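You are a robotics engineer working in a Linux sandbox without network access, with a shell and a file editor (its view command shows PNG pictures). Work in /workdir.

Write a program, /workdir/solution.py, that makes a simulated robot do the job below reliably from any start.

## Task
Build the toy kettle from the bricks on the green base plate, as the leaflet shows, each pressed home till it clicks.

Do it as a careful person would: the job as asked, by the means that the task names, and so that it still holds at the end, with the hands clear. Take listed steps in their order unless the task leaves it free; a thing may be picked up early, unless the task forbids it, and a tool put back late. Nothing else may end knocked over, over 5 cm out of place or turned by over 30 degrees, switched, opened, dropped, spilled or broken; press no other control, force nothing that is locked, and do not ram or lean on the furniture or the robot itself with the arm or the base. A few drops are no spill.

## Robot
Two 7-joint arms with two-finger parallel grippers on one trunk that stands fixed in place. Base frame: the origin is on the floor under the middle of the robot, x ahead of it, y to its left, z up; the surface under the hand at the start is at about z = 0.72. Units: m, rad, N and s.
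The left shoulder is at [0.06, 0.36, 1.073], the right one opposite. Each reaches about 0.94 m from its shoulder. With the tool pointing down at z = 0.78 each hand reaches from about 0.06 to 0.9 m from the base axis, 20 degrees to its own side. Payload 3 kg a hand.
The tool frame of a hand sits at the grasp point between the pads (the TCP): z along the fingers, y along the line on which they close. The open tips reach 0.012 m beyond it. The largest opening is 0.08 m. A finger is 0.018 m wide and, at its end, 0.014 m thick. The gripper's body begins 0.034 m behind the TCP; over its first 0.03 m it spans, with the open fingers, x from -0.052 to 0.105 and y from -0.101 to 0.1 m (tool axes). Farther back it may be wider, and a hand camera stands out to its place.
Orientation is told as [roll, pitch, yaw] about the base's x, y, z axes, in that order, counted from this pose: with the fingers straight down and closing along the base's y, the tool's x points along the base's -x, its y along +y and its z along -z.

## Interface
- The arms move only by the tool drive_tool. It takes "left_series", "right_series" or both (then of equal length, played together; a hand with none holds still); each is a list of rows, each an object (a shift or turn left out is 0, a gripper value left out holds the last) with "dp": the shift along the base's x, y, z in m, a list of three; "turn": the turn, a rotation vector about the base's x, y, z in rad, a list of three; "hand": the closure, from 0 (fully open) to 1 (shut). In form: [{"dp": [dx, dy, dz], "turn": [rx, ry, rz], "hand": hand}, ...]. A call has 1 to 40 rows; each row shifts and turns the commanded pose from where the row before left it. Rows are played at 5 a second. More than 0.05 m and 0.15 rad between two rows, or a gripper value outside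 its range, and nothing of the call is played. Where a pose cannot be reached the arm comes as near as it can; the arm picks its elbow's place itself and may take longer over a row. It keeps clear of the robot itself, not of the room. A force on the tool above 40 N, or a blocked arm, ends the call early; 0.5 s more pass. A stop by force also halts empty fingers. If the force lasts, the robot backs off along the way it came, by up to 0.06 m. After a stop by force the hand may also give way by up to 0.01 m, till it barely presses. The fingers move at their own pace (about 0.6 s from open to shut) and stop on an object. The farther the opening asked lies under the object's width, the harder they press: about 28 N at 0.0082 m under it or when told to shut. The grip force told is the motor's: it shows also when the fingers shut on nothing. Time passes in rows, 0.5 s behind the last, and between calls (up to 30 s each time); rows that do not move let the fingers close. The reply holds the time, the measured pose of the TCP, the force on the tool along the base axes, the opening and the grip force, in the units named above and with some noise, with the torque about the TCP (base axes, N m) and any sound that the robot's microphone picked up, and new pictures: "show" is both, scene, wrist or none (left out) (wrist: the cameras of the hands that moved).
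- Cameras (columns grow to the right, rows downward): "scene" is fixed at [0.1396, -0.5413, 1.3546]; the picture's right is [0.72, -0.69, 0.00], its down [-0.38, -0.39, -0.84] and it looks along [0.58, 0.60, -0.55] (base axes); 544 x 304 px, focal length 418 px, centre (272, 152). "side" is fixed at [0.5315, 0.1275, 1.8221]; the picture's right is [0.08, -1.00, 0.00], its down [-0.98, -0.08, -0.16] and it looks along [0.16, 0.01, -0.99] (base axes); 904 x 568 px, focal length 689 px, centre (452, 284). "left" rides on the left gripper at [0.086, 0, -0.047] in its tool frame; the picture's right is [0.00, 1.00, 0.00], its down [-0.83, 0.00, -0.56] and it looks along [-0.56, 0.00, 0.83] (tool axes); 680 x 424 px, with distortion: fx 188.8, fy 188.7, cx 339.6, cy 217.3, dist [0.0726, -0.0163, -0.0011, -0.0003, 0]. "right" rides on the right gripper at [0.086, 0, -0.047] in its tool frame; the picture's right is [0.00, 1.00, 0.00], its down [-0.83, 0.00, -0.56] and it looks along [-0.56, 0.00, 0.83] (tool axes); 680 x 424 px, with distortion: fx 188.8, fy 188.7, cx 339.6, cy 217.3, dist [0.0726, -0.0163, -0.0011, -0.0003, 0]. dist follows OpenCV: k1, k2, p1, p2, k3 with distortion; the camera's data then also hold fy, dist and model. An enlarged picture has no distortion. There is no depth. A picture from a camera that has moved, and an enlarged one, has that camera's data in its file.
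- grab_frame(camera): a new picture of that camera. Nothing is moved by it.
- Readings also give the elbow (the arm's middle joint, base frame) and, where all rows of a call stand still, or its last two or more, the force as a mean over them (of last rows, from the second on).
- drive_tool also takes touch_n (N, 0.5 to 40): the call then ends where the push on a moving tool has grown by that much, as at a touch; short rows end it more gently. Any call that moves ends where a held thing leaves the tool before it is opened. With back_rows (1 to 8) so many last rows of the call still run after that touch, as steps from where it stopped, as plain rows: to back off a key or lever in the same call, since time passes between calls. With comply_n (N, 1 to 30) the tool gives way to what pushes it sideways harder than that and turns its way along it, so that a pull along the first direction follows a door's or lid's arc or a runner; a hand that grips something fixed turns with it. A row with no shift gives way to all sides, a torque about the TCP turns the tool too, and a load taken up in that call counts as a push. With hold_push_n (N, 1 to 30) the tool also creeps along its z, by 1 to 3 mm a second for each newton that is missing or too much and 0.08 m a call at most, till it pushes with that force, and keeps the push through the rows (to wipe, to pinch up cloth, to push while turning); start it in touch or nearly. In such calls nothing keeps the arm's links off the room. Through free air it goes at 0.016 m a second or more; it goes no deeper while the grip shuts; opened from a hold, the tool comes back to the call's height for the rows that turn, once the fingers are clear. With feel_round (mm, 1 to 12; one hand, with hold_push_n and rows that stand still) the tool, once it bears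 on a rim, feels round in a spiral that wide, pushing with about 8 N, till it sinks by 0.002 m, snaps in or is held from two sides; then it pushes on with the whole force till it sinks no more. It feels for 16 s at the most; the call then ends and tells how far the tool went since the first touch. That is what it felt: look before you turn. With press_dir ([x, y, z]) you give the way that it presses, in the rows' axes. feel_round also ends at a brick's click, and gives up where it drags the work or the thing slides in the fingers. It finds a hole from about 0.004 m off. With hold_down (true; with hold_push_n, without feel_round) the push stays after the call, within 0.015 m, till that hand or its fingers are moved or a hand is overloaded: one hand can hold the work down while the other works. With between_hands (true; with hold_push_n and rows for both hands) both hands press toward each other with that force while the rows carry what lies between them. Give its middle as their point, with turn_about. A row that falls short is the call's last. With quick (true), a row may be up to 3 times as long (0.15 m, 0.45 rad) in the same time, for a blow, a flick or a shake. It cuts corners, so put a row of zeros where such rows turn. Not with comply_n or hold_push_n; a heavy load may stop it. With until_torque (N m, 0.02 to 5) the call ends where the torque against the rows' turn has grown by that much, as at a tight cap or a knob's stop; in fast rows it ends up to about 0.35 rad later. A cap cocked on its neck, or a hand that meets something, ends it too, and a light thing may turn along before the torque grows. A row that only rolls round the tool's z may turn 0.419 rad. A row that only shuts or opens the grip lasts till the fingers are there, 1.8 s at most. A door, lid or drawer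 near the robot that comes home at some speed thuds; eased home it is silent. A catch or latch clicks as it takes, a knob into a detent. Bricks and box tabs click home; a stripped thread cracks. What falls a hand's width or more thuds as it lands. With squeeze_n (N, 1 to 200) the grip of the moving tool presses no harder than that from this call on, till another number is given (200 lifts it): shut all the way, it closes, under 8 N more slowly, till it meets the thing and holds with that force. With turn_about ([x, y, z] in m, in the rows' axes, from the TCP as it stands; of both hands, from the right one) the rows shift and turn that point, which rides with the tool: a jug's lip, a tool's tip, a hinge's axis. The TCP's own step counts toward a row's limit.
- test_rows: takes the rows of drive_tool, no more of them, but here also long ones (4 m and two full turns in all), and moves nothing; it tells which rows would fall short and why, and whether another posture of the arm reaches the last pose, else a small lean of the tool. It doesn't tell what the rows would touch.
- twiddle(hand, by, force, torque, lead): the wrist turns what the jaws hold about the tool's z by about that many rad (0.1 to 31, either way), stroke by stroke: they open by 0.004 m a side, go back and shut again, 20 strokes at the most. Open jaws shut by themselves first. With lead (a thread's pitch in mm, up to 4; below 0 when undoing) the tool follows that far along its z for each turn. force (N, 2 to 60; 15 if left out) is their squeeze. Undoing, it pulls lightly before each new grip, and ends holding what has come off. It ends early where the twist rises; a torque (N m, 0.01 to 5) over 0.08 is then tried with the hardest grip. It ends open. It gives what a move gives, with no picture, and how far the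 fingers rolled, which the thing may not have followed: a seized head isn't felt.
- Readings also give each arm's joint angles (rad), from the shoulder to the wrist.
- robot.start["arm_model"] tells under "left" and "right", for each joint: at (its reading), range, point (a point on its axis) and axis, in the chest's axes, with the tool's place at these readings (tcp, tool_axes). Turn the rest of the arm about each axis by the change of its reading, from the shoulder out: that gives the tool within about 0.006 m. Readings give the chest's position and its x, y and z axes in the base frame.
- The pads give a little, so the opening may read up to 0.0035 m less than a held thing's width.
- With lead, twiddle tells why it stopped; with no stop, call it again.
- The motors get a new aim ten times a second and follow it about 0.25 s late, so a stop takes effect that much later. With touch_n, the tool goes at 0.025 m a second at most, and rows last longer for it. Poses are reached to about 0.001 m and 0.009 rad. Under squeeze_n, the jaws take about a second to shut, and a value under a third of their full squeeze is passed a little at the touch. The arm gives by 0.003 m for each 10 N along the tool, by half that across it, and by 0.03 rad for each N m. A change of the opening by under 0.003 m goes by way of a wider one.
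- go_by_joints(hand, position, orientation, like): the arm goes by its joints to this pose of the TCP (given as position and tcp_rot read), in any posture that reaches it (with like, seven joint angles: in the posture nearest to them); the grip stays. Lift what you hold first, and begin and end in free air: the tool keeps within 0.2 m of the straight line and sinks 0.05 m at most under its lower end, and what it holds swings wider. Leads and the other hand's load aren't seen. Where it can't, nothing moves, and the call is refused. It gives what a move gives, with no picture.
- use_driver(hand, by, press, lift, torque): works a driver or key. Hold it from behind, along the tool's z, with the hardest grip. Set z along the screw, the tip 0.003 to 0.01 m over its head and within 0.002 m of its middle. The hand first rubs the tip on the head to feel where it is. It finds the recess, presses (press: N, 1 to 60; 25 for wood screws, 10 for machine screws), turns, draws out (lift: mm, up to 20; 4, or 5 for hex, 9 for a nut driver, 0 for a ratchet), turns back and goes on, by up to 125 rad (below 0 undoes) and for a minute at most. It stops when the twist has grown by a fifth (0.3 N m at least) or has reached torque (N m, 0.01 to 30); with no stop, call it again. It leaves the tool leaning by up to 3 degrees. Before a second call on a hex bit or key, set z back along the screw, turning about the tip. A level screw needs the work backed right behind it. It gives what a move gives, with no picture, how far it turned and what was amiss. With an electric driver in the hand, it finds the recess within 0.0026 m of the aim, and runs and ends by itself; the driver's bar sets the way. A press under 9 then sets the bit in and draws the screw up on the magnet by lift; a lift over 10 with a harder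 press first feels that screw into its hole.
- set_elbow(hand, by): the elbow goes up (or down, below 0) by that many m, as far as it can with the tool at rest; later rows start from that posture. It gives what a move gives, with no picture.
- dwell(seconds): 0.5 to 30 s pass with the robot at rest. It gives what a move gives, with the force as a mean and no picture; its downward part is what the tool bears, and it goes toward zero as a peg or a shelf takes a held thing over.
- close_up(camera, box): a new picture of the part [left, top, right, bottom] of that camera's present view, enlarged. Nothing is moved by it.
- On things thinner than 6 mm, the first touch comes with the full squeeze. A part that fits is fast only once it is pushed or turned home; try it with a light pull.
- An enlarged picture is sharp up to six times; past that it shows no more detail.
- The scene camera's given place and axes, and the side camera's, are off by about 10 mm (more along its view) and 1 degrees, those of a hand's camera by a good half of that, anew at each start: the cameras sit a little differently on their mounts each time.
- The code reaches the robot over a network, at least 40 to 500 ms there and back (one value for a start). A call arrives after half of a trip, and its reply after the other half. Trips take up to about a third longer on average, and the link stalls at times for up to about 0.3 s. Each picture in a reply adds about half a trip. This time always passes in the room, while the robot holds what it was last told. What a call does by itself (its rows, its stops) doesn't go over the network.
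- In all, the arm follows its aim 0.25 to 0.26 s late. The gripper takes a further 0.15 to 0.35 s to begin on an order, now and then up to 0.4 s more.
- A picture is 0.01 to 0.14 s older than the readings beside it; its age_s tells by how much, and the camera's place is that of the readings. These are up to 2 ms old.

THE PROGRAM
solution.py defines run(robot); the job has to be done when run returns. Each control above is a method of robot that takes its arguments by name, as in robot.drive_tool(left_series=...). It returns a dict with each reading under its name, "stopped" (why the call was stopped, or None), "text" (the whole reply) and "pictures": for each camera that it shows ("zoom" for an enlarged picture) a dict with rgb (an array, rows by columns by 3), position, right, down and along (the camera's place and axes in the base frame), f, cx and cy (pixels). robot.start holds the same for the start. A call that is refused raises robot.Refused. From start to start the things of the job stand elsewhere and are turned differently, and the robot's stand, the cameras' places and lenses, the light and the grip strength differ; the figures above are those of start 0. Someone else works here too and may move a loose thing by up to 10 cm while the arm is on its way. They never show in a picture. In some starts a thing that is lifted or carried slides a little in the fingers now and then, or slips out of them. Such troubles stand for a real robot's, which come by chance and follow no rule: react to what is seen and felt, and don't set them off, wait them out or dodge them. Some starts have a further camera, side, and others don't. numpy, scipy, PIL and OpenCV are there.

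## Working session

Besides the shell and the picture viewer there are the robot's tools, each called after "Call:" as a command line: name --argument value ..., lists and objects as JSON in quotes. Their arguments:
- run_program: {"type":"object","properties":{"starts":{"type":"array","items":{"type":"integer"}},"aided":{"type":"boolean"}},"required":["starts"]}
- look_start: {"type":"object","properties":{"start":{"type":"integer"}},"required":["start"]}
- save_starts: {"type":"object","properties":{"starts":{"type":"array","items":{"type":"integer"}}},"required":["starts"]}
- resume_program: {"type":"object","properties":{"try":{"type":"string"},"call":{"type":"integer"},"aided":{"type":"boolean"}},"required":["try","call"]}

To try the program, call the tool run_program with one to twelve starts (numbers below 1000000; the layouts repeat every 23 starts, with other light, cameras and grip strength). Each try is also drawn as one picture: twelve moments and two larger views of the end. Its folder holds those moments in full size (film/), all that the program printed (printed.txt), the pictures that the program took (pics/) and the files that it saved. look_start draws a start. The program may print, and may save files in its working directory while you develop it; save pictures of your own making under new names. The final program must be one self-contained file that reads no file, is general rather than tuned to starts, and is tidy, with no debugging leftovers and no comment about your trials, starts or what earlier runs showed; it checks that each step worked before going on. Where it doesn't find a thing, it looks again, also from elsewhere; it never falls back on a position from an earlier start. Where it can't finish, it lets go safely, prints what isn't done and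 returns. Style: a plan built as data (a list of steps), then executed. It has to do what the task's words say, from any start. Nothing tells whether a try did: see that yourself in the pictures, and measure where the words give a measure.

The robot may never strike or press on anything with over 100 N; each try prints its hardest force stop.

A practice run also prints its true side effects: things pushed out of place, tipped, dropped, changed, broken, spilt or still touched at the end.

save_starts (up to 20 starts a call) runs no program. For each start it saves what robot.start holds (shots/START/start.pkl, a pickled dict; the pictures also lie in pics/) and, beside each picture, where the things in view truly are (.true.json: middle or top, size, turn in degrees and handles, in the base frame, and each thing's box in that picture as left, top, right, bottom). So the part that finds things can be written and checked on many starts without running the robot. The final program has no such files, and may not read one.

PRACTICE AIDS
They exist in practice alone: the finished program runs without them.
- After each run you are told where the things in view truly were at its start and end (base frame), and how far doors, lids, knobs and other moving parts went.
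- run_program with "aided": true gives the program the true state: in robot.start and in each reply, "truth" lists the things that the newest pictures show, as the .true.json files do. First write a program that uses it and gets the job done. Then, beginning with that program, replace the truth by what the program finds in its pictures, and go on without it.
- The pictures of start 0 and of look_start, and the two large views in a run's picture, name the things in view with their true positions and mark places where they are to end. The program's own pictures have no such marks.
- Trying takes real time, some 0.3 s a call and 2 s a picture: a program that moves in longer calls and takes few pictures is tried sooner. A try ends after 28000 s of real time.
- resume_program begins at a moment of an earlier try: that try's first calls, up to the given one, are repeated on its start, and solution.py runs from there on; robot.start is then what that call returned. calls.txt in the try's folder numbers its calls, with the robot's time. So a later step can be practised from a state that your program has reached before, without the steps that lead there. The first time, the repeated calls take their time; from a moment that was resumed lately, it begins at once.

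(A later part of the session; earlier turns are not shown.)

```bash
cd /workdir && cat src/a_head.py src/b_shapes.py src/c_vision.py
```

```text
"""Build the toy kettle of the leaflet on the green base plate.

The hand cameras find the parts by fitting their known shapes to the pictures. Parts
that the building hand cannot take as they lie are first laid within its reach. Each
part is then set on its studs, felt into them and pressed until it clicks.
"""
from dataclasses import dataclass, field, replace
from functools import cache
from itertools import islice, product

import cv2
import numpy as np
from scipy.optimize import least_squares
from scipy.spatial import cKDTree
from scipy.spatial.transform import Rotation

# ---------------------------------------------------------------------------- geometry

UP = np.array([0.0, 0.0, 1.0])


def rot(vector):
    return Rotation.from_rotvec(vector).as_matrix()


def rotvec(matrix):
    return Rotation.from_matrix(matrix).as_rotvec()


def rot_z(angle):
    c, s = np.cos(angle), np.sin(angle)
    return np.array([[c, -s, 0.0], [s, c, 0.0], [0.0, 0.0, 1.0]])


def frame(position=(0, 0, 0), axes=None):
    pose = np.eye(4)
    pose[:3, 3] = position
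    if axes is not None:
        pose[:3, :3] = axes
    return pose


def inverse(pose):
    return frame(-pose[:3, :3].T @ pose[:3, 3], pose[:3, :3].T)


def apply(pose, points):
    return np.asarray(points) @ pose[:3, :3].T + pose[:3, 3]


def shifted(pose, shift):
    return frame(pose[:3, 3] + shift, pose[:3, :3])


def heading(pose):
    return np.arctan2(pose[1, 0], pose[0, 0])


def wrap(angle):
    return (angle + np.pi) % (2 * np.pi) - np.pi


def unit(vector):
    return vector / np.maximum(np.linalg.norm(vector, axis=-1, keepdims=True), 1e-12)


def ramp(value, low, high):
    return np.clip((value - low) / (high - low), 0.0, 1.0)


# ---------------------------------------------------------------------------- the parts

PITCH = 0.016
BRICK_HEIGHT = 0.0192
PLATE_HEIGHT = 0.0064
STUD_HEIGHT = 0.0042
STUD_RADIUS = 0.00467
HOLE_RADIUS = 0.00293
SIDE_PLAY = 0.0002
TOE_HEIGHT = 0.0067
ARCH_HEIGHT = 0.013

BODY, RIM, HOLE = range(3)


class Shape:
    """A prism with studs. Its origin is the middle of its underside, x is its length."""

    def __init__(self, name, colour, length, width, height, sloped=False, arched=False):
        self.name, self.colour, self.height, self.sloped = name, colour, height, sloped
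        self.half = a, b = length * PITCH / 2 - SIDE_PLAY, width * PITCH / 2 - SIDE_PLAY
        self.symmetry = 1 if sloped else 4 if length == width else 2
        columns = (np.arange(length) - (length - 1) / 2) * PITCH
        rows = (np.arange(width) - (width - 1) / 2) * PITCH
        self.studs = np.array(list(product(columns[:1] if sloped else columns, rows)))
        top = [(a, TOE_HEIGHT), (0, height)] if sloped else [(a, height)]
        profile = np.array([(x, 0, z) for x, z in [(-a, 0), (a, 0), *top, (-a, height)]])
        following = np.roll(profile, -1, axis=0)
        across = np.array([0.0, 1.0, 0.0])
        outward = unit(np.cross(across, following - profile))
        self.normals = np.vstack([outward, across, -across])
        self.offsets = np.r_[np.sum(outward * profile, axis=1), b, b]
        self.corners = np.vstack([profile + b * across, profile - b * across])
        self.box = np.array([[-a, -b, 0], [a, b, height + STUD_HEIGHT]])

        samples = []
        for i, (start, end) in enumerate(zip(profile, following)):
            lines = [(start - b * across, start + b * across, outward[i - 1])]
            lines += [(start + s * b * across, end + s * b * across, s * across) for s in (1, -1)]
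            for p, q, other in lines:
                count = max(2, round(np.linalg.norm(q - p) / 0.002))
                for point in p + np.outer((np.arange(count) + 0.5) / count, q - p):
                    if not (arched and abs(point[0]) < PITCH and point[2] < ARCH_HEIGHT):
                        samples.append((point, unit(q - p), outward[i], other, BODY))
        angles = (np.arange(14) + 0.5) * 2 * np.pi / 14
        spokes = np.c_[np.cos(angles), np.sin(angles), 0 * angles]
        self.tops = np.c_[self.studs, np.full(len(self.studs), height + STUD_HEIGHT)]
        for top, spoke in product(self.tops, spokes):
            samples.append((top + STUD_RADIUS * spoke, np.cross(UP, spoke), UP, spoke, RIM))
            samples.append((top + HOLE_RADIUS * spoke, np.cross(UP, spoke), UP, spoke, HOLE))
        self.points, self.tangents, self.faces, self.flanks, self.types = map(np.array, zip(*samples))
        self.hull = np.vstack([self.corners, self.points[self.types == RIM]])
        self.skin = np.vstack([self.corners, self.points[self.types == BODY][::2], self.points[self.types == RIM][::3]])

    def hides(self, points, eye):
        """Which of the points (in this shape's frame) it hides from the eye."""
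        rays = eye - points
        slack = self.offsets - 0.0003 - points @ self.normals.T
        rate = rays @ self.normals.T
        cross = slack / np.where(np.abs(rate) < 1e-12, 1e-12, rate)
        enter = np.where(rate < -1e-12, cross, 0.0).max(axis=1)
        leave = np.where(rate >= -1e-12, cross, 1.0).min(axis=1)
        hidden = np.maximum(enter, 0.0) < leave
        top = self.height + STUD_HEIGHT - 0.0003
        low = np.flatnonzero(~hidden & (points[:, 2] < top) & (rays[:, 2] > 1e-6))
        start, ray = points[low], rays[low]
        first = np.maximum(0.0, (self.height - start[:, 2]) / ray[:, 2])[:, None]
        last = ((top - start[:, 2]) / ray[:, 2])[:, None]
        to_stud = self.studs[None] - start[:, None, :2]
        flat = ray[:, None, :2]
        along = np.clip(np.sum(to_stud * flat, axis=2) / (np.sum(flat ** 2, axis=2) + 1e-12), first, last)
        hidden[low] = (np.linalg.norm(to_stud - along[..., None] * flat, axis=2) < STUD_RADIUS).any(axis=1)
        return hidden


BASE = Shape("green base plate", "green", 10, 6, PLATE_HEIGHT)
RED_SIX = Shape("red two-by-six brick", "red", 6, 2, BRICK_HEIGHT)
RED_EIGHT = Shape("red two-by-eight brick", "red", 8, 2, BRICK_HEIGHT)
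WHITE = Shape("white two-by-two brick", "white", 2, 2, BRICK_HEIGHT)
SLOPE = Shape("red sloped brick", "red", 2, 2, BRICK_HEIGHT, sloped=True)
YELLOW = Shape("yellow two-by-two plate", "yellow", 2, 2, PLATE_HEIGHT)
POST = Shape("blue one-by-two brick", "blue", 1, 2, BRICK_HEIGHT)
ARCH = Shape("blue arch brick", "blue", 4, 2, BRICK_HEIGHT, arched=True)
LOOSE_SHAPES = (RED_SIX, RED_EIGHT, WHITE, SLOPE, YELLOW, POST, ARCH)


@dataclass(eq=False)
class Part:
    shape: Shape
    pose: np.ndarray
    quality: float = 0.0

    @property
    def centre(self):
        return apply(self.pose, self.shape.box.mean(axis=0))

    @property
    def hull(self):
        return apply(self.pose, self.shape.hull)

    @property
    def skin(self):
        return apply(self.pose, self.shape.skin)

    def overlaps(self, other):
        """Whether the middle of either lies within the other."""
        return any(np.all(np.abs(apply(inverse(a.pose), b.centre) - a.shape.box.mean(axis=0))
                          < np.ptp(a.shape.box, axis=0) / 2 + 0.004) for a, b in ((self, other), (other, self)))




@dataclass(frozen=True)
class Brick:
    """A part's place in the model. Columns count along the base plate towards the spout."""
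    shape: Shape
    column: int
    layer: int
    turned: bool = False
    tips: float = 0.003     # how far the fingertips stay over its underside
    grip: float = 0.0       # where along its length it is pressed

    def on(self, plate):
        x = self.column * PITCH + self.shape.half[0] - BASE.half[0]
        z = PLATE_HEIGHT + self.layer * BRICK_HEIGHT
        return Part(self.shape, plate @ frame([x, 0, z], rot_z(np.pi * self.turned)))


KETTLE = [
    Brick(RED_SIX, column=1, layer=0, tips=0.007),
    Brick(RED_EIGHT, column=1, layer=1, grip=-PITCH),
    Brick(WHITE, column=3, layer=2),
    Brick(SLOPE, column=1, layer=2, turned=True),
    Brick(SLOPE, column=5, layer=2),
    Brick(YELLOW, column=3, layer=3, tips=0.0013),
    Brick(SLOPE, column=7, layer=2, turned=True),
    Brick(POST, column=2, layer=3, tips=0.008),
    Brick(POST, column=5, layer=3, tips=0.008),
    Brick(YELLOW, column=8, layer=3, tips=0.0013, grip=-0.007),
    Brick(ARCH, column=2, layer=4),
]


# ---------------------------------------------------------------------------- seeing

HUES = {"red": (0, 16), "yellow": (39, 17), "green": (135, 40), "blue": (225, 28)}


class View:
    """An undistorted picture with its camera and the maps that the fits read."""

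    def __init__(self, picture, correction=np.eye(4), occluders=()):
        axes = np.column_stack([picture[key] for key in ("right", "down", "along")])
        self.given = frame(picture["position"], Rotation.from_matrix(axes).as_matrix())
        self.pose = self.given @ correction
        self.focal, self.middle = picture["f"], np.array([picture["cx"], picture["cy"]]) - 0.5
        self.occluders = occluders
        rgb = cv2.GaussianBlur(picture["rgb"].astype(np.float32), (0, 0), 0.7)
        self.size = np.array(rgb.shape[1::-1])
        coarse = rgb[::4, ::4].reshape(-1, 3)
        pale = (coarse.min(axis=1) > 0.6 * coarse.max(axis=1)) & (coarse.max(axis=1) < 250)
        tint = np.median(coarse[pale] / (coarse[pale].mean(axis=1, keepdims=True) + 1), axis=0) \
            if pale.sum() > 200 else np.ones(3)
        self.rgb = rgb
        hue, saturation, value = cv2.split(cv2.cvtColor((rgb / tint).astype(np.float32), cv2.COLOR_RGB2HSV))
        saturation = saturation * value / (value + 6)
        self.colours = {}
        for colour, (middle, width) in HUES.items():
            off = np.abs((hue - middle + 180) % 360 - 180)
            least = 0.30 if colour == "yellow" else 0.18
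            self.colours[colour] = ((1 - ramp(off, width, width + 6))
                                    * ramp(saturation, least, least + 0.25)).astype(np.float32)
        self.colours["white"] = np.clip(1 - sum(self.colours.values()), 0, 1)

    @property
    def eye(self):
        return self.pose[:3, 3]

    def project(self, points):
        local = apply(inverse(self.pose), points)
        return self.focal * local[..., :2] / np.maximum(local[..., 2:], 1e-3) + self.middle

    def rays(self, pixels):
        flat = (np.asarray(pixels, float) - self.middle) / self.focal
        return np.concatenate([flat, np.ones_like(flat[..., :1])], axis=-1) @ self.pose[:3, :3].T

    def on_level(self, pixels, height):
        rays = self.rays(pixels)
        return self.eye + rays * ((height - self.eye[2]) / np.minimum(rays[..., 2:], -1e-3))

    def scale(self, point):
        """Pixels to the metre at a point."""
        return self.focal / max(apply(inverse(self.pose), point)[2], 1e-3)

    def contains(self, pixels, margin=2):
        return np.all((pixels >= margin) & (pixels < self.size - 1 - margin), axis=-1)

    def sample(self, image, pixels):
        pixels = np.ascontiguousarray(pixels, dtype=np.float32)
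        return cv2.remap(image, pixels, None, cv2.INTER_LINEAR, borderMode=cv2.BORDER_REPLICATE)

    def silhouette(self, points, grow=0):
        mask = np.zeros(self.size[::-1], np.uint8)
        points = points[apply(inverse(self.pose), points)[:, 2] > 0.015]
        if len(points) < 3:
            return mask.astype(bool)
        hull = cv2.convexHull((self.project(points) * 8).round().astype(np.int32))
        cv2.fillConvexPoly(mask, hull, 1, shift=3)
        if grow:
            cv2.polylines(mask, [hull], True, 1, 2 * grow + 1, shift=3)
        return mask.astype(bool)

    def share(self, part):
        """How much of a part's outline is filled with its colour."""
        mask = self.silhouette(part.hull)
        return self.colours[part.shape.colour][mask].sum() / max(mask.sum(), 1)

    def shows(self, part, share=1.0):
        points = apply(part.pose, part.shape.points[::3])
        return np.mean(self.contains(self.project(points)) & ~self.behind_gripper(points)) >= share

    def behind_gripper(self, points):
        hidden = np.zeros(len(points), bool)
        for pose, half in self.occluders:
            start = apply(inverse(pose), points)
            ray = apply(inverse(pose), self.eye) - start
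            ray = np.where(np.abs(ray) < 1e-9, 1e-9, ray)
            near, far = (-half - start) / ray, (half - start) / ray
            enter, leave = np.minimum(near, far).max(axis=1), np.maximum(near, far).min(axis=1)
            hidden |= (enter < leave) & (leave > 0) & (enter < 1)
        return hidden


@dataclass
class Edges:
    """Visible edge samples of some parts, in the frame of the first of them."""
    points: np.ndarray
    tangents: np.ndarray
    outward: np.ndarray
    types: np.ndarray
    outline: np.ndarray
    colours: np.ndarray

    def __getitem__(self, chosen):
        return Edges(*(values[chosen] for values in vars(self).values()))

    def project(self, view, pose):
        """Their pixels, and unit normals that point away from the part or the hole."""
        points = apply(pose, self.points)
        pixels = view.project(points)
        along = unit(view.project(points + 1e-4 * self.tangents @ pose[:3, :3].T) - pixels)
        away = view.project(points + 1e-4 * self.outward @ pose[:3, :3].T) - pixels
        normals = np.c_[-along[:, 1], along[:, 0]]
        return pixels, normals * np.where(np.sum(normals * away, axis=1) < 0, -1, 1)[:, None]


def visible_edges(view, parts, others=()):
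    found = []
    for part in parts:
        shape = part.shape
        sight = unit(apply(inverse(part.pose), view.eye) - shape.points)
        face, flank = np.sum(sight * shape.faces, axis=1), np.sum(sight * shape.flanks, axis=1)
        body = shape.types == BODY
        points = apply(part.pose, shape.points)
        seen = np.where(body, np.maximum(face, flank), face) > 0.1
        seen &= view.contains(view.project(points), 4) & ~view.behind_gripper(points)
        for other in (*parts, *others):
            to_other = inverse(other.pose)
            seen[seen] = ~other.shape.hides(apply(to_other, points[seen]), apply(to_other, view.eye))
        outward = np.where(body[:, None], shape.faces + shape.flanks, shape.flanks)
        local = inverse(parts[0].pose) @ part.pose
        found.append((apply(local, shape.points[seen]), shape.tangents[seen] @ local[:3, :3].T,
                      outward[seen] @ local[:3, :3].T, shape.types[seen],
                      (body & (np.minimum(face, flank) < 0))[seen], np.full(seen.sum(), shape.colour)))
    return Edges(*(np.concatenate(column) for column in zip(*found)))


def edge_strengths(view, edges, pixels, normals, steps):
    """How much the picture looks like each sample's kind of edge, at steps along its normal."""
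    places = pixels[:, None] + normals[:, None] * steps[None, :, None]
    half = normals[:, None] * 0.8
    inner, outer = view.sample(view.rgb, places - half), view.sample(view.rgb, places + half)
    level = (inner + outer).max(axis=2).mean(axis=1, keepdims=True) / 2 + 25
    strength = np.linalg.norm(outer - inner, axis=2) / level
    holes = edges.types == HOLE
    strength[holes] *= ((outer - inner)[holes].sum(axis=2) > 0)
    for colour in set(edges.colours[edges.outline]) - {"white"}:
        own = edges.outline & (edges.colours == colour)
        inside = view.sample(view.colours[colour], places[own] - 2.5 * half[own])
        outside = view.sample(view.colours[colour], places[own] + 2.5 * half[own])
        strength[own] *= 0.15 + 1.85 * np.clip(inside - outside, 0, 1)
    return strength


def match_edges(view, edges, pose, reach):
    """For each sample: its pixel, its normal, the offset of the edge found and a weight."""
    pixels, normals = edges.project(view, pose)
    steps = np.linspace(-reach - 1, reach + 1, 2 * int(np.ceil((reach + 1) * 1.5)) + 1)
    strength = edge_strengths(view, edges, pixels, normals, steps)
    inner = strength[:, 1:-1]
    peaks = (inner >= strength[:, :-2]) & (inner > strength[:, 2:])
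    merit = np.where(peaks, inner * np.exp(-0.5 * (steps[1:-1] / (0.7 * reach)) ** 2), 0)
    best, row = merit.argmax(axis=1) + 1, np.arange(len(pixels))
    before, peak, after = (strength[row, best + i] for i in (-1, 0, 1))
    between = np.clip(0.5 * (before - after) / np.minimum(before - 2 * peak + after, -1e-6), -0.5, 0.5)
    offsets = steps[best] + between * (steps[1] - steps[0])
    weights = ramp(peak, 0.03, 0.2) * (merit.max(axis=1) > 0) * view.contains(pixels, 3)
    return pixels, normals, offsets, weights


ON_TABLE = np.array([0.02, 0.02, 0.0002, 0.001, 0.001, 0.5])
ANY_WAY = np.array([0.02, 0.02, 0.02, 0.1, 0.1, 0.5])


def fit(view, parts, others=(), freedom=ON_TABLE, axes=np.eye(3), reach=0.003):
    """Move a rigid group of parts until its edges lie on the picture's.

    freedom holds the expected shifts and turns along and about the given axes. Returns
    the first part in its new pose; its quality is the share of edges that were found.
    """
    first = parts[0]
    pose, total = first.pose, np.zeros(6)
    scale = view.scale(first.centre)
    basis = np.kron(np.eye(2), axes) * freedom
    edges, weights = None, np.zeros(1)
    for turn, share in enumerate((1, 1, 0.7, 0.7, 0.5, 0.35, 0.25, 0.25)):
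        if turn % 3 == 0:
            carried = pose @ inverse(first.pose)
            edges = visible_edges(view, [replace(p, pose=carried @ p.pose) for p in parts], others)
            if len(edges.points) < 20:
                return replace(first, quality=0.0)
        span = max(reach * scale * share, 2.0)
        _, normals, offsets, weights = match_edges(view, edges, pose, span)
        points = apply(pose, edges.points)
        local = apply(inverse(view.pose), points)
        pull = np.c_[normals, -np.sum(normals * local[:, :2], axis=1) / local[:, 2]]
        pull = (pull * view.focal / local[:, 2:]) @ view.pose[:3, :3].T
        pivot = apply(pose, first.shape.box.mean(axis=0))
        jacobian = np.c_[pull, np.cross(points - pivot, pull)] @ basis
        step = np.zeros(6)
        for _ in range(3):
            trust = weights / (1 + ((offsets - jacobian @ step) / max(0.3 * span, 0.6)) ** 2) / 10
            step = np.linalg.solve(jacobian.T @ (trust[:, None] * jacobian) + np.eye(6),
                                   jacobian.T @ (trust * offsets) - total)
        total += step
        twist = basis @ step
        pose = frame(pivot + twist[:3], rot(twist[3:])) @ frame(-pivot) @ pose
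    tolerance = max(0.0004 * scale, 0.9)
    _, _, offsets, weights = match_edges(view, edges, pose, 2.5 * tolerance)
    return replace(first, pose=pose, quality=float(np.mean(weights * (np.abs(offsets) < tolerance))))
```

```bash
cd /workdir && cat src/d_finding.py
```

```text
# ---------------------------------------------------------------------------- finding

LIKELY, SURE = 0.35, 0.55


def patches(view, colour, allowed):
    """The connected patches of a colour that lie mostly within the picture."""
    mask = ((view.colours[colour] > 0.5) & allowed).astype(np.uint8)
    mask = cv2.morphologyEx(mask, cv2.MORPH_CLOSE, np.ones((int(view.focal / 200) * 2 + 1,) * 2, np.uint8))
    for contour in cv2.findContours(mask, cv2.RETR_EXTERNAL, cv2.CHAIN_APPROX_NONE)[0]:
        if len(contour) > 30 and view.contains(contour[:, 0]).mean() > 0.8:
            yield cv2.drawContours(np.zeros_like(mask), [contour], -1, 1, -1).astype(bool)


def outline_guesses(view, shape, mask, level):
    """The poses on the table in which the shape covers most of a patch, with that share."""
    height = level + shape.height / 2
    border = cv2.convexHull(cv2.findNonZero(mask.astype(np.uint8)))
    gain = np.where(cv2.fillConvexPoly(np.zeros(mask.shape, np.uint8), border, 1), mask, -1.0).astype(np.float32)
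    ground = view.on_level(border[:, 0], height)
    centre = (ground.min(axis=0) + ground.max(axis=0)) / 2
    half = np.ptp(ground, axis=0).max() / 2 + np.hypot(*shape.half) + 0.01
    if half > 0.3:
        return []
    cell = max(0.001, half / 90)
    steps = np.arange(-half, half, cell)
    grid = centre + np.stack([*np.meshgrid(steps, steps), np.zeros((len(steps),) * 2)], axis=2)
    pixels = view.project(grid)
    plan = view.sample(gain, pixels) * view.contains(pixels, 0)
    guesses = []
    for yaw in np.arange(0, 2 * np.pi / shape.symmetry - 1e-6, np.radians(4)):
        pose = frame([*centre[:2], level], rot_z(yaw))
        hull = (view.on_level(view.project(apply(pose, shape.hull)), height) - grid[0, 0])[:, :2] / cell
        start = np.floor(hull.min(axis=0))
        size = np.minimum(np.ceil(hull.max(axis=0) - start + 1).astype(int), len(steps))
        template = cv2.fillConvexPoly(np.zeros(size[::-1], np.float32),
                                      cv2.convexHull(((hull - start) * 8).astype(np.int32)), 1.0, shift=3)
        cover = cv2.GaussianBlur(cv2.matchTemplate(plan, template, cv2.TM_CCORR), (0, 0), 1.5)
        _, best, _, place = cv2.minMaxLoc(cover)
        guesses.append((best / max(np.sum(plan > 0.5), 1), Part(shape, shifted(pose, [*(place - start) * cell, 0]))))
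    return distinct(guesses, 6 if shape.sloped else 2)


def distinct(guesses, count):
    """The best of some (merit, part) pairs, no two of them turned nearly alike."""
    kept = []
    for merit, part in sorted(guesses, key=lambda guess: -guess[0]):
        n = part.shape.symmetry
        if all(abs(wrap(n * (heading(part.pose) - heading(other.pose)))) > 0.3 * n for _, other in kept):
            kept.append((merit, part))
    return kept[:count]


def fit_nearby(view, part, others):
    """Fit a part; where that fits poorly, try it half a stud to either side as well."""
    first = fit(view, [part], others)
    if first.quality > 0.65 or part.shape.half[0] < 2 * PITCH:
        return first
    fits = [fit(view, [replace(part, pose=part.pose @ frame([x, 0, 0]))], others) for x in (-0.007, 0.007)]
    return max([first, *fits], key=lambda part: part.quality)


def find_coloured(view, shapes, level, allowed, others):
    for mask in patches(view, shapes[0].colour, allowed):
        whole = mask.sum()
        while mask.sum() > max(0.08 * whole, 60):
            guesses = [guess for shape in shapes for guess in outline_guesses(view, shape, mask, level)]
            best = max((cover for cover, _ in guesses), default=0.0)
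            fits = [(cover, fit_nearby(view, part, others)) for cover, part in guesses if cover > max(0.7 * best, 0.1)]
            _, part = max(fits, key=lambda pair: pair[0] * pair[1].quality ** 2, default=(0, None))
            if part is None or part.quality < LIKELY:
                break
            yield part
            mask = mask & ~view.silhouette(part.hull, 2)


def find_white(view, shapes, level, allowed, others):
    """White hardly differs from the table, so it is sought by its edges around small dark spots."""
    shape, = shapes
    height = level + shape.height
    grey = np.log(view.rgb.mean(axis=2) + 10)
    scale = view.scale(view.on_level(view.size / 2, height))
    plain = cv2.erode(((view.colours["white"] > 0.6) & allowed).astype(np.uint8), np.ones((7, 7), np.uint8))
    spot = np.ones((int(0.004 * scale) * 2 + 1,) * 2, np.uint8)
    dark = np.minimum(cv2.morphologyEx(grey, cv2.MORPH_BLACKHAT, spot), 0.6)
    dark = cv2.morphologyEx(dark, cv2.MORPH_OPEN, np.ones((int(0.0007 * scale) * 2 + 1,) * 2, np.uint8))
    detail = cv2.GaussianBlur(dark * plain, (0, 0), 0.009 * scale)
    slopes = cv2.merge([cv2.Sobel(grey, cv2.CV_32F, *order) * plain / 8 for order in ((1, 0), (0, 1))])
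    shifts = np.array(list(product(np.arange(-14, 15) * 0.001, repeat=2)))
    for _ in range(5):
        pixel = np.array(cv2.minMaxLoc(detail)[3])
        centre = view.on_level(pixel, height)
        cv2.circle(detail, pixel.tolist(), int(0.03 * view.scale(centre)), 0.0, -1)
        moves = shifts * view.scale(centre)
        guesses = []
        for yaw in np.radians(np.arange(0, 90, 7.5)):
            part = Part(shape, frame([*centre[:2], level], rot_z(yaw)))
            edges = visible_edges(view, [part], others)
            if len(edges.points) > 100:
                pixels, normals = edges.project(view, part.pose)
                rise = np.sum(view.sample(slopes, pixels[None] + moves[:, None]) * normals, axis=2)
                merit = np.clip(np.where(edges.types == HOLE, 2 * rise, np.abs(rise)), -0.04, 0.04).mean(axis=1)
                moved = view.on_level(pixel + moves[merit.argmax()], height)
                guesses.append((merit.max(), replace(part, pose=shifted(part.pose, moved - centre))))
        for _, part in distinct(guesses, 2):
            part = fit(view, [part], others, reach=0.002)
            holes = view.project(apply(part.pose, shape.tops))[None]
            if np.sort(view.sample(dark, holes)[0])[1] > 0.05 and view.share(part) > 0.6:
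                yield part


def find_parts(view, level, others=(), screens=(), expected=(), least=SURE):
    """The loose parts that stand on the table in full view. Others and screens are known things."""
    allowed = np.ones(view.size[::-1], bool)
    for points in (*screens, *(other.hull for other in others if other.shape is not BASE)):
        allowed &= ~view.silhouette(points)
    candidates = [fit(view, [part], others) for part in expected if view.shows(part, 0.8)]
    for colour in sorted({shape.colour for shape in LOOSE_SHAPES}):
        finder = find_white if colour == "white" else find_coloured
        candidates += finder(view, [shape for shape in LOOSE_SHAPES if shape.colour == colour], level, allowed, others)
    found = []
    for part in sorted(candidates, key=lambda part: (LIKELY - part.quality) * len(part.shape.points)):
        if part.quality >= least and view.shows(part, 0.9) and view.share(part) > 0.35 \
                and not any(part.overlaps(other) for other in found):
            found.append(part)
    return found


def find_plate(view, level, least=SURE):
    """The base plate as a camera of uncertain seat sees it, or None."""
    fits = []
    for mask in sorted(patches(view, "green", True), key=np.count_nonzero)[-3:]:
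        guesses = [guess for lift in (-0.012, 0.0, 0.012) for guess in outline_guesses(view, BASE, mask, level + lift)]
        for cover, part in sorted(guesses, key=lambda guess: -guess[0])[:3]:
            if cover > 0.6:
                fits.append(fit(view, [fit(view, [part], freedom=ANY_WAY, reach=0.005)], freedom=ANY_WAY))
    return max((part for part in fits if part.quality >= least), key=lambda part: part.quality, default=None)


def turned_like(part, yaw):
    """The same part, described by that of its symmetric poses that heads nearest to a yaw."""
    step = 2 * np.pi / part.shape.symmetry
    turn = step * round(wrap(yaw - heading(part.pose)) / step)
    return replace(part, pose=part.pose @ frame(axes=rot_z(turn)))


def calibrate(sightings):
    """From (camera name, view, plate) triples: each camera's true seat, the plate's pose, the misfit."""
    names = sorted({name for name, _, _ in sightings})
    guess = sightings[0][2].pose
    matches = []
    for name, view, plate in sightings:
        plate = turned_like(plate, heading(guess))
        edges = visible_edges(view, [plate])
        pixels, normals, offsets, weights = match_edges(view, edges, plate.pose, 2.0)
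        matches.append((name, view, edges.points, pixels + normals * offsets[:, None], normals, weights))

    def unpack(x):
        seats = {name: frame(seat[:3], rot(seat[3:])) for name, seat in zip(names, x[4:].reshape(-1, 6))}
        return seats, frame(guess[:3, 3] + x[:3], rot_z(heading(guess) + x[3]))

    def misfits(x):
        seats, pose = unpack(x)
        for name, view, points, pixels, normals, weights in matches:
            local = apply(inverse(view.given @ seats[name]) @ pose, points)
            seen = view.focal * local[:, :2] / local[:, 2:] + view.middle
            yield weights * np.sum((seen - pixels) * normals, axis=1)

    solved = least_squares(lambda x: np.concatenate([*misfits(x), 30 * x[4:]]), np.zeros(4 + 6 * len(names)),
                           loss="soft_l1", f_scale=0.7, x_scale=0.01)
    return *unpack(solved.x), max(np.mean(np.abs(misfit)) for misfit in misfits(solved.x))


LEAFLET_WIDTH, LEAFLET_LENGTH, LEAFLET_DEPTH = 0.42, 0.305, 0.195
LEAFLET_RISE = np.array([0.0, np.sin(np.radians(30)), np.cos(np.radians(30))])
PRINT_MIDDLE, PRINT_WIDTH = 0.011, 0.282


def find_leaflet(views, level, plate):
    """The pose of the leaflet's lower edge: the plane on which two views of its prints agree."""
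    inks = [cv2.merge([view.colours[ink] * ~view.silhouette(plate.hull, 3) for ink in ("green", "red", "blue")])
            for view in views]

    def agreement(place, cell):
        pose = frame([place[0], plate.pose[1, 3], level], rot_z(3 * place[1] - np.pi / 2))
        across, up = np.meshgrid(np.arange(-0.34, 0.34, cell), np.arange(0.015, 0.2, cell))
        points = apply(pose, across[..., None] * [1, 0, 0] + up[..., None] * LEAFLET_RISE)
        first, second = (view.sample(ink, view.project(points)) for view, ink in zip(views, inks))
        return first * second, across, up, pose

    best = plate.pose[0, 3] + 0.25, 0.0
    for stride, count, cell, used in ((0.014, 14, 0.008, 1), (0.004, 6, 0.003, 3), (0.001, 3, 0.002, 3)):
        steps = np.arange(-count, count + 1) * stride
        best = max(product(best[0] + steps, best[1] + steps),
                   key=lambda place: agreement(place, cell)[0][..., :used].sum())
    both, across, up, pose = agreement(best, 0.002)
    lowest = across[(both[..., 0] > 0.3) & (up < 0.1)]
    if len(lowest) < 100:
        return None
    left, right = np.percentile(lowest, [2, 98])
    return pose @ frame([(left + right) / 2 - PRINT_MIDDLE, 0, 0]) if abs(right - left - PRINT_WIDTH) < 0.03 else None


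def find_table_edge(view, level):
    """How far ahead the table begins: the sharpest line that runs right across the picture."""
    ahead, across = np.arange(0.45, 0.65, 0.001), view.eye[1] + np.arange(-0.2, 0.2, 0.002)
    grid = np.stack([*np.meshgrid(ahead, across), np.full((len(across), len(ahead)), level)], axis=2)
    change = np.linalg.norm(np.diff(view.sample(view.rgb, view.project(grid)), axis=1), axis=2)
    sharpness = np.percentile(change, 30, axis=0)
    return ahead[np.flatnonzero(sharpness > 0.6 * sharpness.max())[-1]]
```

```bash
cd /workdir && cat src/e_planning.py
```

```text
# ---------------------------------------------------------------------------- the gripper and its reach

DOWN = np.diag([-1.0, 1.0, -1.0])
TIP, PAD, FINGER, WIDEST = 0.0124, 0.0092, 0.015, 0.08
FLANGE, WRIST_OFFSET, ARM_LENGTH = 0.207, 0.088, 0.719
ROLL_MIDDLE, ROLL_RANGE = np.radians(-45), np.radians(152)
HAND_BOXES = [((-0.020, -0.102, -0.046), (0.020, 0.102, -0.034)),
              ((-0.031, -0.104, -0.100), (0.031, 0.104, -0.044)),
              ((-0.054, -0.030, -0.095), (0.000, 0.030, -0.044)),
              ((0.000, -0.018, -0.095), (0.112, 0.018, -0.038)),
              ((-0.055, -0.055, -0.300), (0.055, 0.055, -0.095))]


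def tool_pose(position, yaw, pitch=0.0, roll=0.0):
    """The camera looks along the yaw; a pitch points the fingers back, under the camera."""
    return frame(position, rot_z(yaw) @ rot([0, pitch, 0]) @ rot([roll, 0, 0]) @ DOWN)


def finger_boxes(opening):
    inner = opening / 2
    boxes = np.array([((-PAD, inner, -0.008), (PAD, inner + FINGER, TIP)),
                      ((-0.010, inner, -0.016), (0.010, inner + 0.020, -0.008)),
                      ((-0.011, inner, -0.034), (0.011, inner + 0.026, -0.016))])
    return np.vstack([boxes, np.sort(boxes * [1, -1, 1], axis=1)])


def box_gap(pose, boxes, points):
    """The least distance, up to 0.05 m, between some points and boxes given by two corners."""
    local = apply(inverse(pose), points)
    local = local[np.all((local > boxes.min(axis=(0, 1)) - 0.05) & (local < boxes.max(axis=(0, 1)) + 0.05), axis=1)]
    outside = np.maximum(np.maximum(boxes[:, 0] - local[:, None], local[:, None] - boxes[:, 1]), 0)
    return np.sqrt(np.min(np.sum(outside ** 2, axis=2), initial=0.05 ** 2))


def gripper_gap(tool, opening, points):
    return box_gap(tool, np.vstack([finger_boxes(opening), HAND_BOXES]), points)


def lowest(pose, boxes):
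    up = pose[2, :3]
    return pose[2, 3] + np.minimum(boxes[:, 0] * up, boxes[:, 1] * up).sum(axis=1).min()


def swing_and_yaw(tool):
    axis = np.cross(-UP, tool[:3, 2])
    swing = unit(axis) * np.arcsin(min(np.linalg.norm(axis), 1.0))
    return swing, heading(rot(-swing) @ tool[:3, :3] @ DOWN)


@dataclass(eq=False)
class Arm:
    side: str
    shoulder: np.ndarray

    @property
    def sign(self):
        return 1 if self.side == "left" else -1

    def outward(self, point):
        return unit((point - self.shoulder) * [1, 1, 0])

    def posture(self, tool):
        """The reach that is left over at a pose, and the wrist's roll from the middle of its range."""
        fingers = tool[:3, 2]
        flange = tool[:3, 3] - FLANGE * fingers - self.shoulder
        across = flange - flange @ fingers * fingers
        spare = ARM_LENGTH - np.hypot(flange @ fingers, np.linalg.norm(across) - WRIST_OFFSET)
        roll = np.arctan2(across @ tool[:3, 1], across @ tool[:3, 0]) + np.pi
        return spare, wrap(self.sign * roll - ROLL_MIDDLE)

    def reaches(self, tool, spare=0.006):
        left_over, roll = self.posture(tool)
        return left_over > spare and abs(roll) < ROLL_RANGE

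    def between(self, start, goal, stride, turn):
        """Poses on the straight way to a goal, turning the way round that the wrist allows."""
        (swing, yaw), (goal_swing, goal_yaw) = swing_and_yaw(start), swing_and_yaw(goal)
        first, last = self.outward(start[:3, 3]), self.outward(goal[:3, 3])
        rolled = self.sign * (self.posture(goal)[1] - self.posture(start)[1]) + np.arcsin(np.cross(first, last)[2])
        spin = rolled + wrap(goal_yaw - yaw - rolled)
        shift = goal[:3, 3] - start[:3, 3]
        count = max(np.linalg.norm(shift) / stride, (abs(spin) + np.linalg.norm(goal_swing - swing)) / turn)
        shares = np.linspace(0, 1, max(int(np.ceil(count - 1e-6)), 1) + 1)[1:]
        return [frame(start[:3, 3] + s * shift, rot(swing + s * (goal_swing - swing)) @ rot_z(yaw + s * spin) @ DOWN)
                for s in shares]


# ---------------------------------------------------------------------------- planning

SIDE_ROOM = 0.005
BUILDING_SPARE = 0.012
EASY_SPARE = 0.028


class Setback(Exception):
    """Something went other than planned; the step may be tried again."""


@dataclass(frozen=True, eq=False)
class Grip:
    """A way to take a part: the tool's pose in the part's frame before and after the fingers close."""
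    before: np.ndarray
    after: np.ndarray
    width: float
    opening: float
    cost: float = 0.0


def leaflet_points(pose, above=0.0):
    """Points on the leaflet's sheet and on the sides of its stand."""
    across, up = np.linspace(-0.5, 0.5, 43) * LEAFLET_WIDTH, np.arange(above, LEAFLET_LENGTH + 0.005, 0.01)
    sheet = [[x, 0, 0] + v * LEAFLET_RISE for x, v in product(across, up)]
    sides = [[x, y, v * LEAFLET_RISE[2]] for x, v in product(across[[0, -1]], up)
             for y in np.arange(v * LEAFLET_RISE[1], LEAFLET_DEPTH, 0.012)]
    return apply(pose, np.vstack([sheet, sides]))


@cache
def carrying_grips(shape):
    """The ways to take a part only to lay it elsewhere, the plainest first."""
    grips = []
    long = shape.half[0] > 2 * PITCH
    for quarter in range(4):
        along, width = shape.half[quarter % 2], 2 * shape.half[1 - quarter % 2]
        room = max(along - 0.006 - 0.006 * long, 0.0)
        slides = np.linspace(-room, room, 7 if long else 3 if room > 0.005 else 1)
        skews = (0,) if long else (0, -15, 15, -28, 28)
        for slide, pitch, skew, roll in product(slides, (0, -12, 12, 20, 28, 36, 44), skews, (0, -10, 10, -18, 18)):
            tilts = np.radians([pitch, roll])
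            extent = 2 * (width / 2 * np.cos(np.radians(skew)) + along * abs(np.sin(np.radians(skew))))
            opening = extent + shape.height * abs(np.sin(tilts[1])) + 2 * SIDE_ROOM
            if opening > WIDEST or (roll and skew):
                continue
            poses = []
            for yaw, side in ((quarter * np.pi / 2 + np.radians(skew), tilts[1]), (quarter * np.pi / 2, 0.0)):
                pose = tool_pose(rot_z(yaw) @ [slide, 0, 0], yaw, tilts[0], side)
                low = shape is YELLOW or (shape.sloped and quarter % 2) or roll
                poses.append(shifted(pose, UP * ((0.0015 if low else 0.003) - lowest(pose, finger_boxes(opening)))))
            cost = (abs(pitch) / 12 + abs(skew) / 9 + abs(roll) / 3 + abs(slide) / max(along, 0.01) * 1.5
                    + 2 * (shape.sloped and quarter % 2))
            if not (roll and shape.height < 0.01):
                grips.append(Grip(*poses, width, opening, cost))
    return sorted(grips, key=lambda grip: grip.cost)


@dataclass
class Table:
    """What is known of the table, and the plans that follow from it."""
    builder: Arm
    helper: Arm
    level: float = 0.72
    edge: float = None
    plate: np.ndarray = None
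    leaflet: np.ndarray = None
    fixed: np.ndarray = field(default_factory=lambda: np.zeros((0, 3)))
    loose: list = field(default_factory=list)
    built: list = field(default_factory=list)

    @property
    def wanted(self):
        return [brick for brick in KETTLE if brick not in self.built]

    def model(self, bricks=None, plate=None):
        plate = self.plate if plate is None else plate
        return [Part(BASE, plate), *(brick.on(plate) for brick in (self.built if bricks is None else bricks))]

    def obstacles(self, without=None, model=None):
        model = model or (self.model() if self.plate is not None else [])
        return np.vstack([self.fixed, *(part.skin for part in self.loose + model if part is not without)])

    def free(self, arm, tool, opening, obstacles, gap=0.003):
        return (arm.reaches(tool) and lowest(tool, np.array(HAND_BOXES)) > self.level + 0.008
                and gripper_gap(tool, opening, obstacles) > gap)

    def working_place(self):
        """Where the plate has to lie for the building hand to reach all that is still to be set."""
        def spare(plate):
            tools = (brick.on(plate).pose @ tool_pose([brick.grip, 0, brick.tips + TIP], 0) for brick in self.wanted)
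            return min((self.builder.posture(tool)[0] for tool in tools), default=1.0)

        place = self.plate
        if spare(place) < BUILDING_SPARE + 0.004:
            while spare(place) < EASY_SPARE + 0.004 * len(self.wanted) ** 0.5:
                place = shifted(place, -0.004 * self.builder.outward(place[:3, 3]))
        return place

    def plate_way(self):
        """The plate at some places between where it lies and where it is needed."""
        shift = self.working_place()[:3, 3] - self.plate[:3, 3]
        shares = np.linspace(0, 1, int(np.linalg.norm(shift) / 0.015) + 2) if shift.any() else ()
        return [Part(BASE, shifted(self.plate, share * shift)) for share in shares]

    def building_grips(self, brick, plate):
        """The grips with which a brick can be set in its place."""
        place, shape = brick.on(plate).pose, brick.shape
        width = 2 * shape.half[1]
        slides = (0, -PITCH, PITCH) if shape.half[0] > 2 * PITCH else (0,)
        for slide, flipped in product(slides, (False, True)):
            tool = tool_pose([brick.grip + slide, 0, brick.tips + TIP], np.pi * (brick.turned != flipped))
            if self.builder.reaches(place @ tool):
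                yield Grip(tool, tool, width, width + 2 * SIDE_ROOM, flipped + 2 * bool(slide))

    def direct_pick(self, brick, parts, plate, gap=0.003):
        """The best (part, grip) by which the building hand takes one of these parts for a brick."""
        model = self.model([b for b in KETTLE if b in self.built or KETTLE.index(b) < KETTLE.index(brick)], plate)
        options = []
        for part in (part for part in parts if part.shape is brick.shape):
            obstacles = self.obstacles(part, model)
            for grip, turn in product(self.building_grips(brick, plate), range(part.shape.symmetry)):
                tool = frame(axes=rot_z(2 * np.pi * turn / part.shape.symmetry)) @ grip.before
                if self.free(self.builder, part.pose @ tool, grip.opening, obstacles, gap):
                    roll = self.builder.posture(part.pose @ tool)[1]
                    options.append((grip.cost + 0.1 * abs(roll), part, replace(grip, before=tool)))
        return min(options, key=lambda option: option[0])[1:] if options else None

    def awkward(self):
        """The (part, brick) pairs whose part has to be laid elsewhere before it can be used."""
        plate, way = self.working_place(), self.plate_way()
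        unused, unserved = list(self.loose), []
        for brick in self.wanted:
            clear = [part for part in unused if footprint_gap(part, way) > 0.008]
            pick = self.direct_pick(brick, clear, plate, 0.003 if brick is self.wanted[0] else 0.0045)
            if pick:
                unused.remove(pick[0])
            else:
                unserved.append(brick)
        pairs = []
        for part in sorted(unused, key=lambda part: part.pose[0, 3]):
            brick = next((brick for brick in unserved if brick.shape is part.shape), None)
            if brick:
                unserved.remove(brick)
                pairs.append((part, brick))
        return pairs

    def places_for(self, part):
        """Free poses on the table for a part, the nearest and roomiest first."""
        others = [other for other in self.loose if other is not part] + [Part(BASE, self.plate), *self.plate_way()]
        points = np.vstack([self.fixed[self.fixed[:, 2] < self.level + 0.03], *(other.skin for other in others)])
        nearest = cKDTree(points[:, :2])
        spots = np.array(list(product(self.edge + np.arange(0.024, 0.24, 0.012), np.arange(-0.3, 0.53, 0.015))))
        outline = part.shape.skin[part.shape.skin[:, 2] == 0][::2]
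        places = []
        for yaw in np.arange(0, 2 * np.pi, np.radians(22.5)):
            rims = spots[:, None] + (outline @ rot_z(yaw).T)[:, :2]
            gaps = nearest.query(rims, distance_upper_bound=0.045)[0].min(axis=1)
            fits = (gaps > 0.012) & (rims[..., 0].min(axis=1) > self.edge + 0.006)
            costs = (np.linalg.norm(spots - part.pose[:2, 3], axis=1) + 0.02 * abs(wrap(yaw - heading(part.pose)))
                     + 8 * np.maximum(0.032 - gaps, 0) + np.maximum(self.edge + 0.025 - rims[..., 0].min(axis=1), 0) * 4)
            places += [(cost, spot, yaw) for cost, spot in zip(costs[fits], spots[fits])]
        for _, spot, yaw in sorted(places, key=lambda place: place[0]):
            yield frame([*spot, self.level], rot_z(yaw))

    def relay(self, part, brick):
        """(arm, grip, place) to lay a part where it serves for a brick, or at least nearer to that."""
        obstacles = self.obstacles(part)
        takes = []
        for arm in (self.builder, self.helper):
            grips = (grip for grip in carrying_grips(part.shape)
                     if self.free(arm, part.pose @ grip.before, grip.opening, obstacles))
            takes += [(arm, grip) for grip in islice(grips, 3)]
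        takes.sort(key=lambda take: take[1].cost + 0.5 * (take[0] is self.helper))
        takes = [take for take in takes if take[1].cost < takes[0][1].cost + 2.6]
        plate = self.working_place()
        plain = [grip for grip in carrying_grips(part.shape) if grip.cost == 0]
        handy = any(arm is self.builder and grip.cost == 0 for arm, grip in takes)
        halfway = None
        for place in self.places_for(part) if takes else ():
            if self.builder.posture(place @ plain[0].before)[0] < 0.02:
                continue
            for arm, grip in takes:
                tool = place @ grip.after
                if (arm.reaches(tool, 0.015) and tool[:3, 2] @ arm.outward(tool[:3, 3]) > -0.05
                        and self.free(arm, tool, grip.width + 2 * SIDE_ROOM, obstacles, 0.008)):
                    laid = Part(part.shape, place)
                    after = replace(self, loose=[laid if other is part else other for other in self.loose])
                    if after.direct_pick(brick, [laid], plate, 0.0048 if part.shape.sloped else 0.005):
                        return arm, grip, place
                    if not (halfway or handy) and any(
                            self.free(self.builder, place @ way.before, way.opening, obstacles, 0.008) for way in plain):
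                        halfway = arm, grip, place
                    break
        return halfway

    def sliding_touch(self, shift):
        """(tool pose, opening) with both fingertips on the model, from which it can be slid by a shift."""
        points = np.vstack([part.hull for part in self.model()])
        obstacles = self.obstacles()
        options = []
        for x, y, yaw, opening in product(np.arange(-2, 3) * PITCH, np.arange(-4, 5) * PITCH / 2,
                                          (np.pi / 2, -np.pi / 2), (0.066, 0.034, 0.0)):
            tool = self.plate @ tool_pose([x, y, 0], yaw)
            local = apply(inverse(tool), points)
            tops = [points[(np.abs(local[:, 0]) < PAD - 0.002)
                           & (np.abs(side * local[:, 1] - (opening + FINGER) / 2) < FINGER / 2 - 0.002), 2]
                    for side in (1, -1)]
            heights = [top.max(initial=0.0) for top in tops]
            tool[2, 3] = heights[0] + TIP
            if (min(heights) > 0 and np.ptp(heights) < 0.001 and self.builder.reaches(shifted(tool, shift), 0.01)
                    and self.builder.reaches(tool, 0.01)
                    and self.free(self.builder, shifted(tool, 0.004 * UP), opening, obstacles)):
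                sideways = abs(np.cross(tool[:3, 3] - self.plate[:3, 3], unit(shift))[2])
                options.append((2 * sideways + np.hypot(x, y) - opening / 2, tool, opening))
        return min(options, key=lambda option: option[0])[1:] if options else None

    def route(self, arm, start, goal, opening, held=None):
        """Waypoints over everything to a goal, as low as that allows."""
        obstacles = self.obstacles()

        def clear(tool):
            load = tool @ held.pose if held else None
            return (arm.posture(tool)[0] > 0 and gripper_gap(tool, opening, obstacles) > 0.008
                    and (not held or box_gap(load, held.shape.box[None], obstacles) > 0.008))

        def underside(tool):
            low = lowest(tool, np.vstack([finger_boxes(opening), HAND_BOXES]))
            return min(low, lowest(tool @ held.pose, held.shape.box[None])) if held else low

        for height in self.level + np.arange(0.033, 0.35, 0.008):
            first, last = (shifted(tool, UP * max(height - underside(tool), 0)) for tool in (start, goal))
            turn_last, turn_first = frame(last[:3, 3], first[:3, :3]), frame(first[:3, 3], last[:3, :3])
            drawn_in = shifted(turn_first, -0.08 * arm.outward(first[:3, 3]))
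            for way in ([first, last], [first, turn_last, last], [first, turn_first, last], [first, drawn_in, last]):
                if all(arm.reaches(tool, 0) for tool in way[1:-1]) and all(
                        clear(tool) and underside(tool) > self.level + 0.03
                        for a, b in zip(way, way[1:]) for tool in [a, *arm.between(a, b, 0.012, 0.12)]):
                    return way + [goal]
        raise Setback("no free way for the hand")


def footprint_gap(part, others):
    """How far a part on the table stays from the ground that others cover."""
    return min((box_gap(other.pose, other.shape.box[None], part.skin) for other in others), default=1.0)
```

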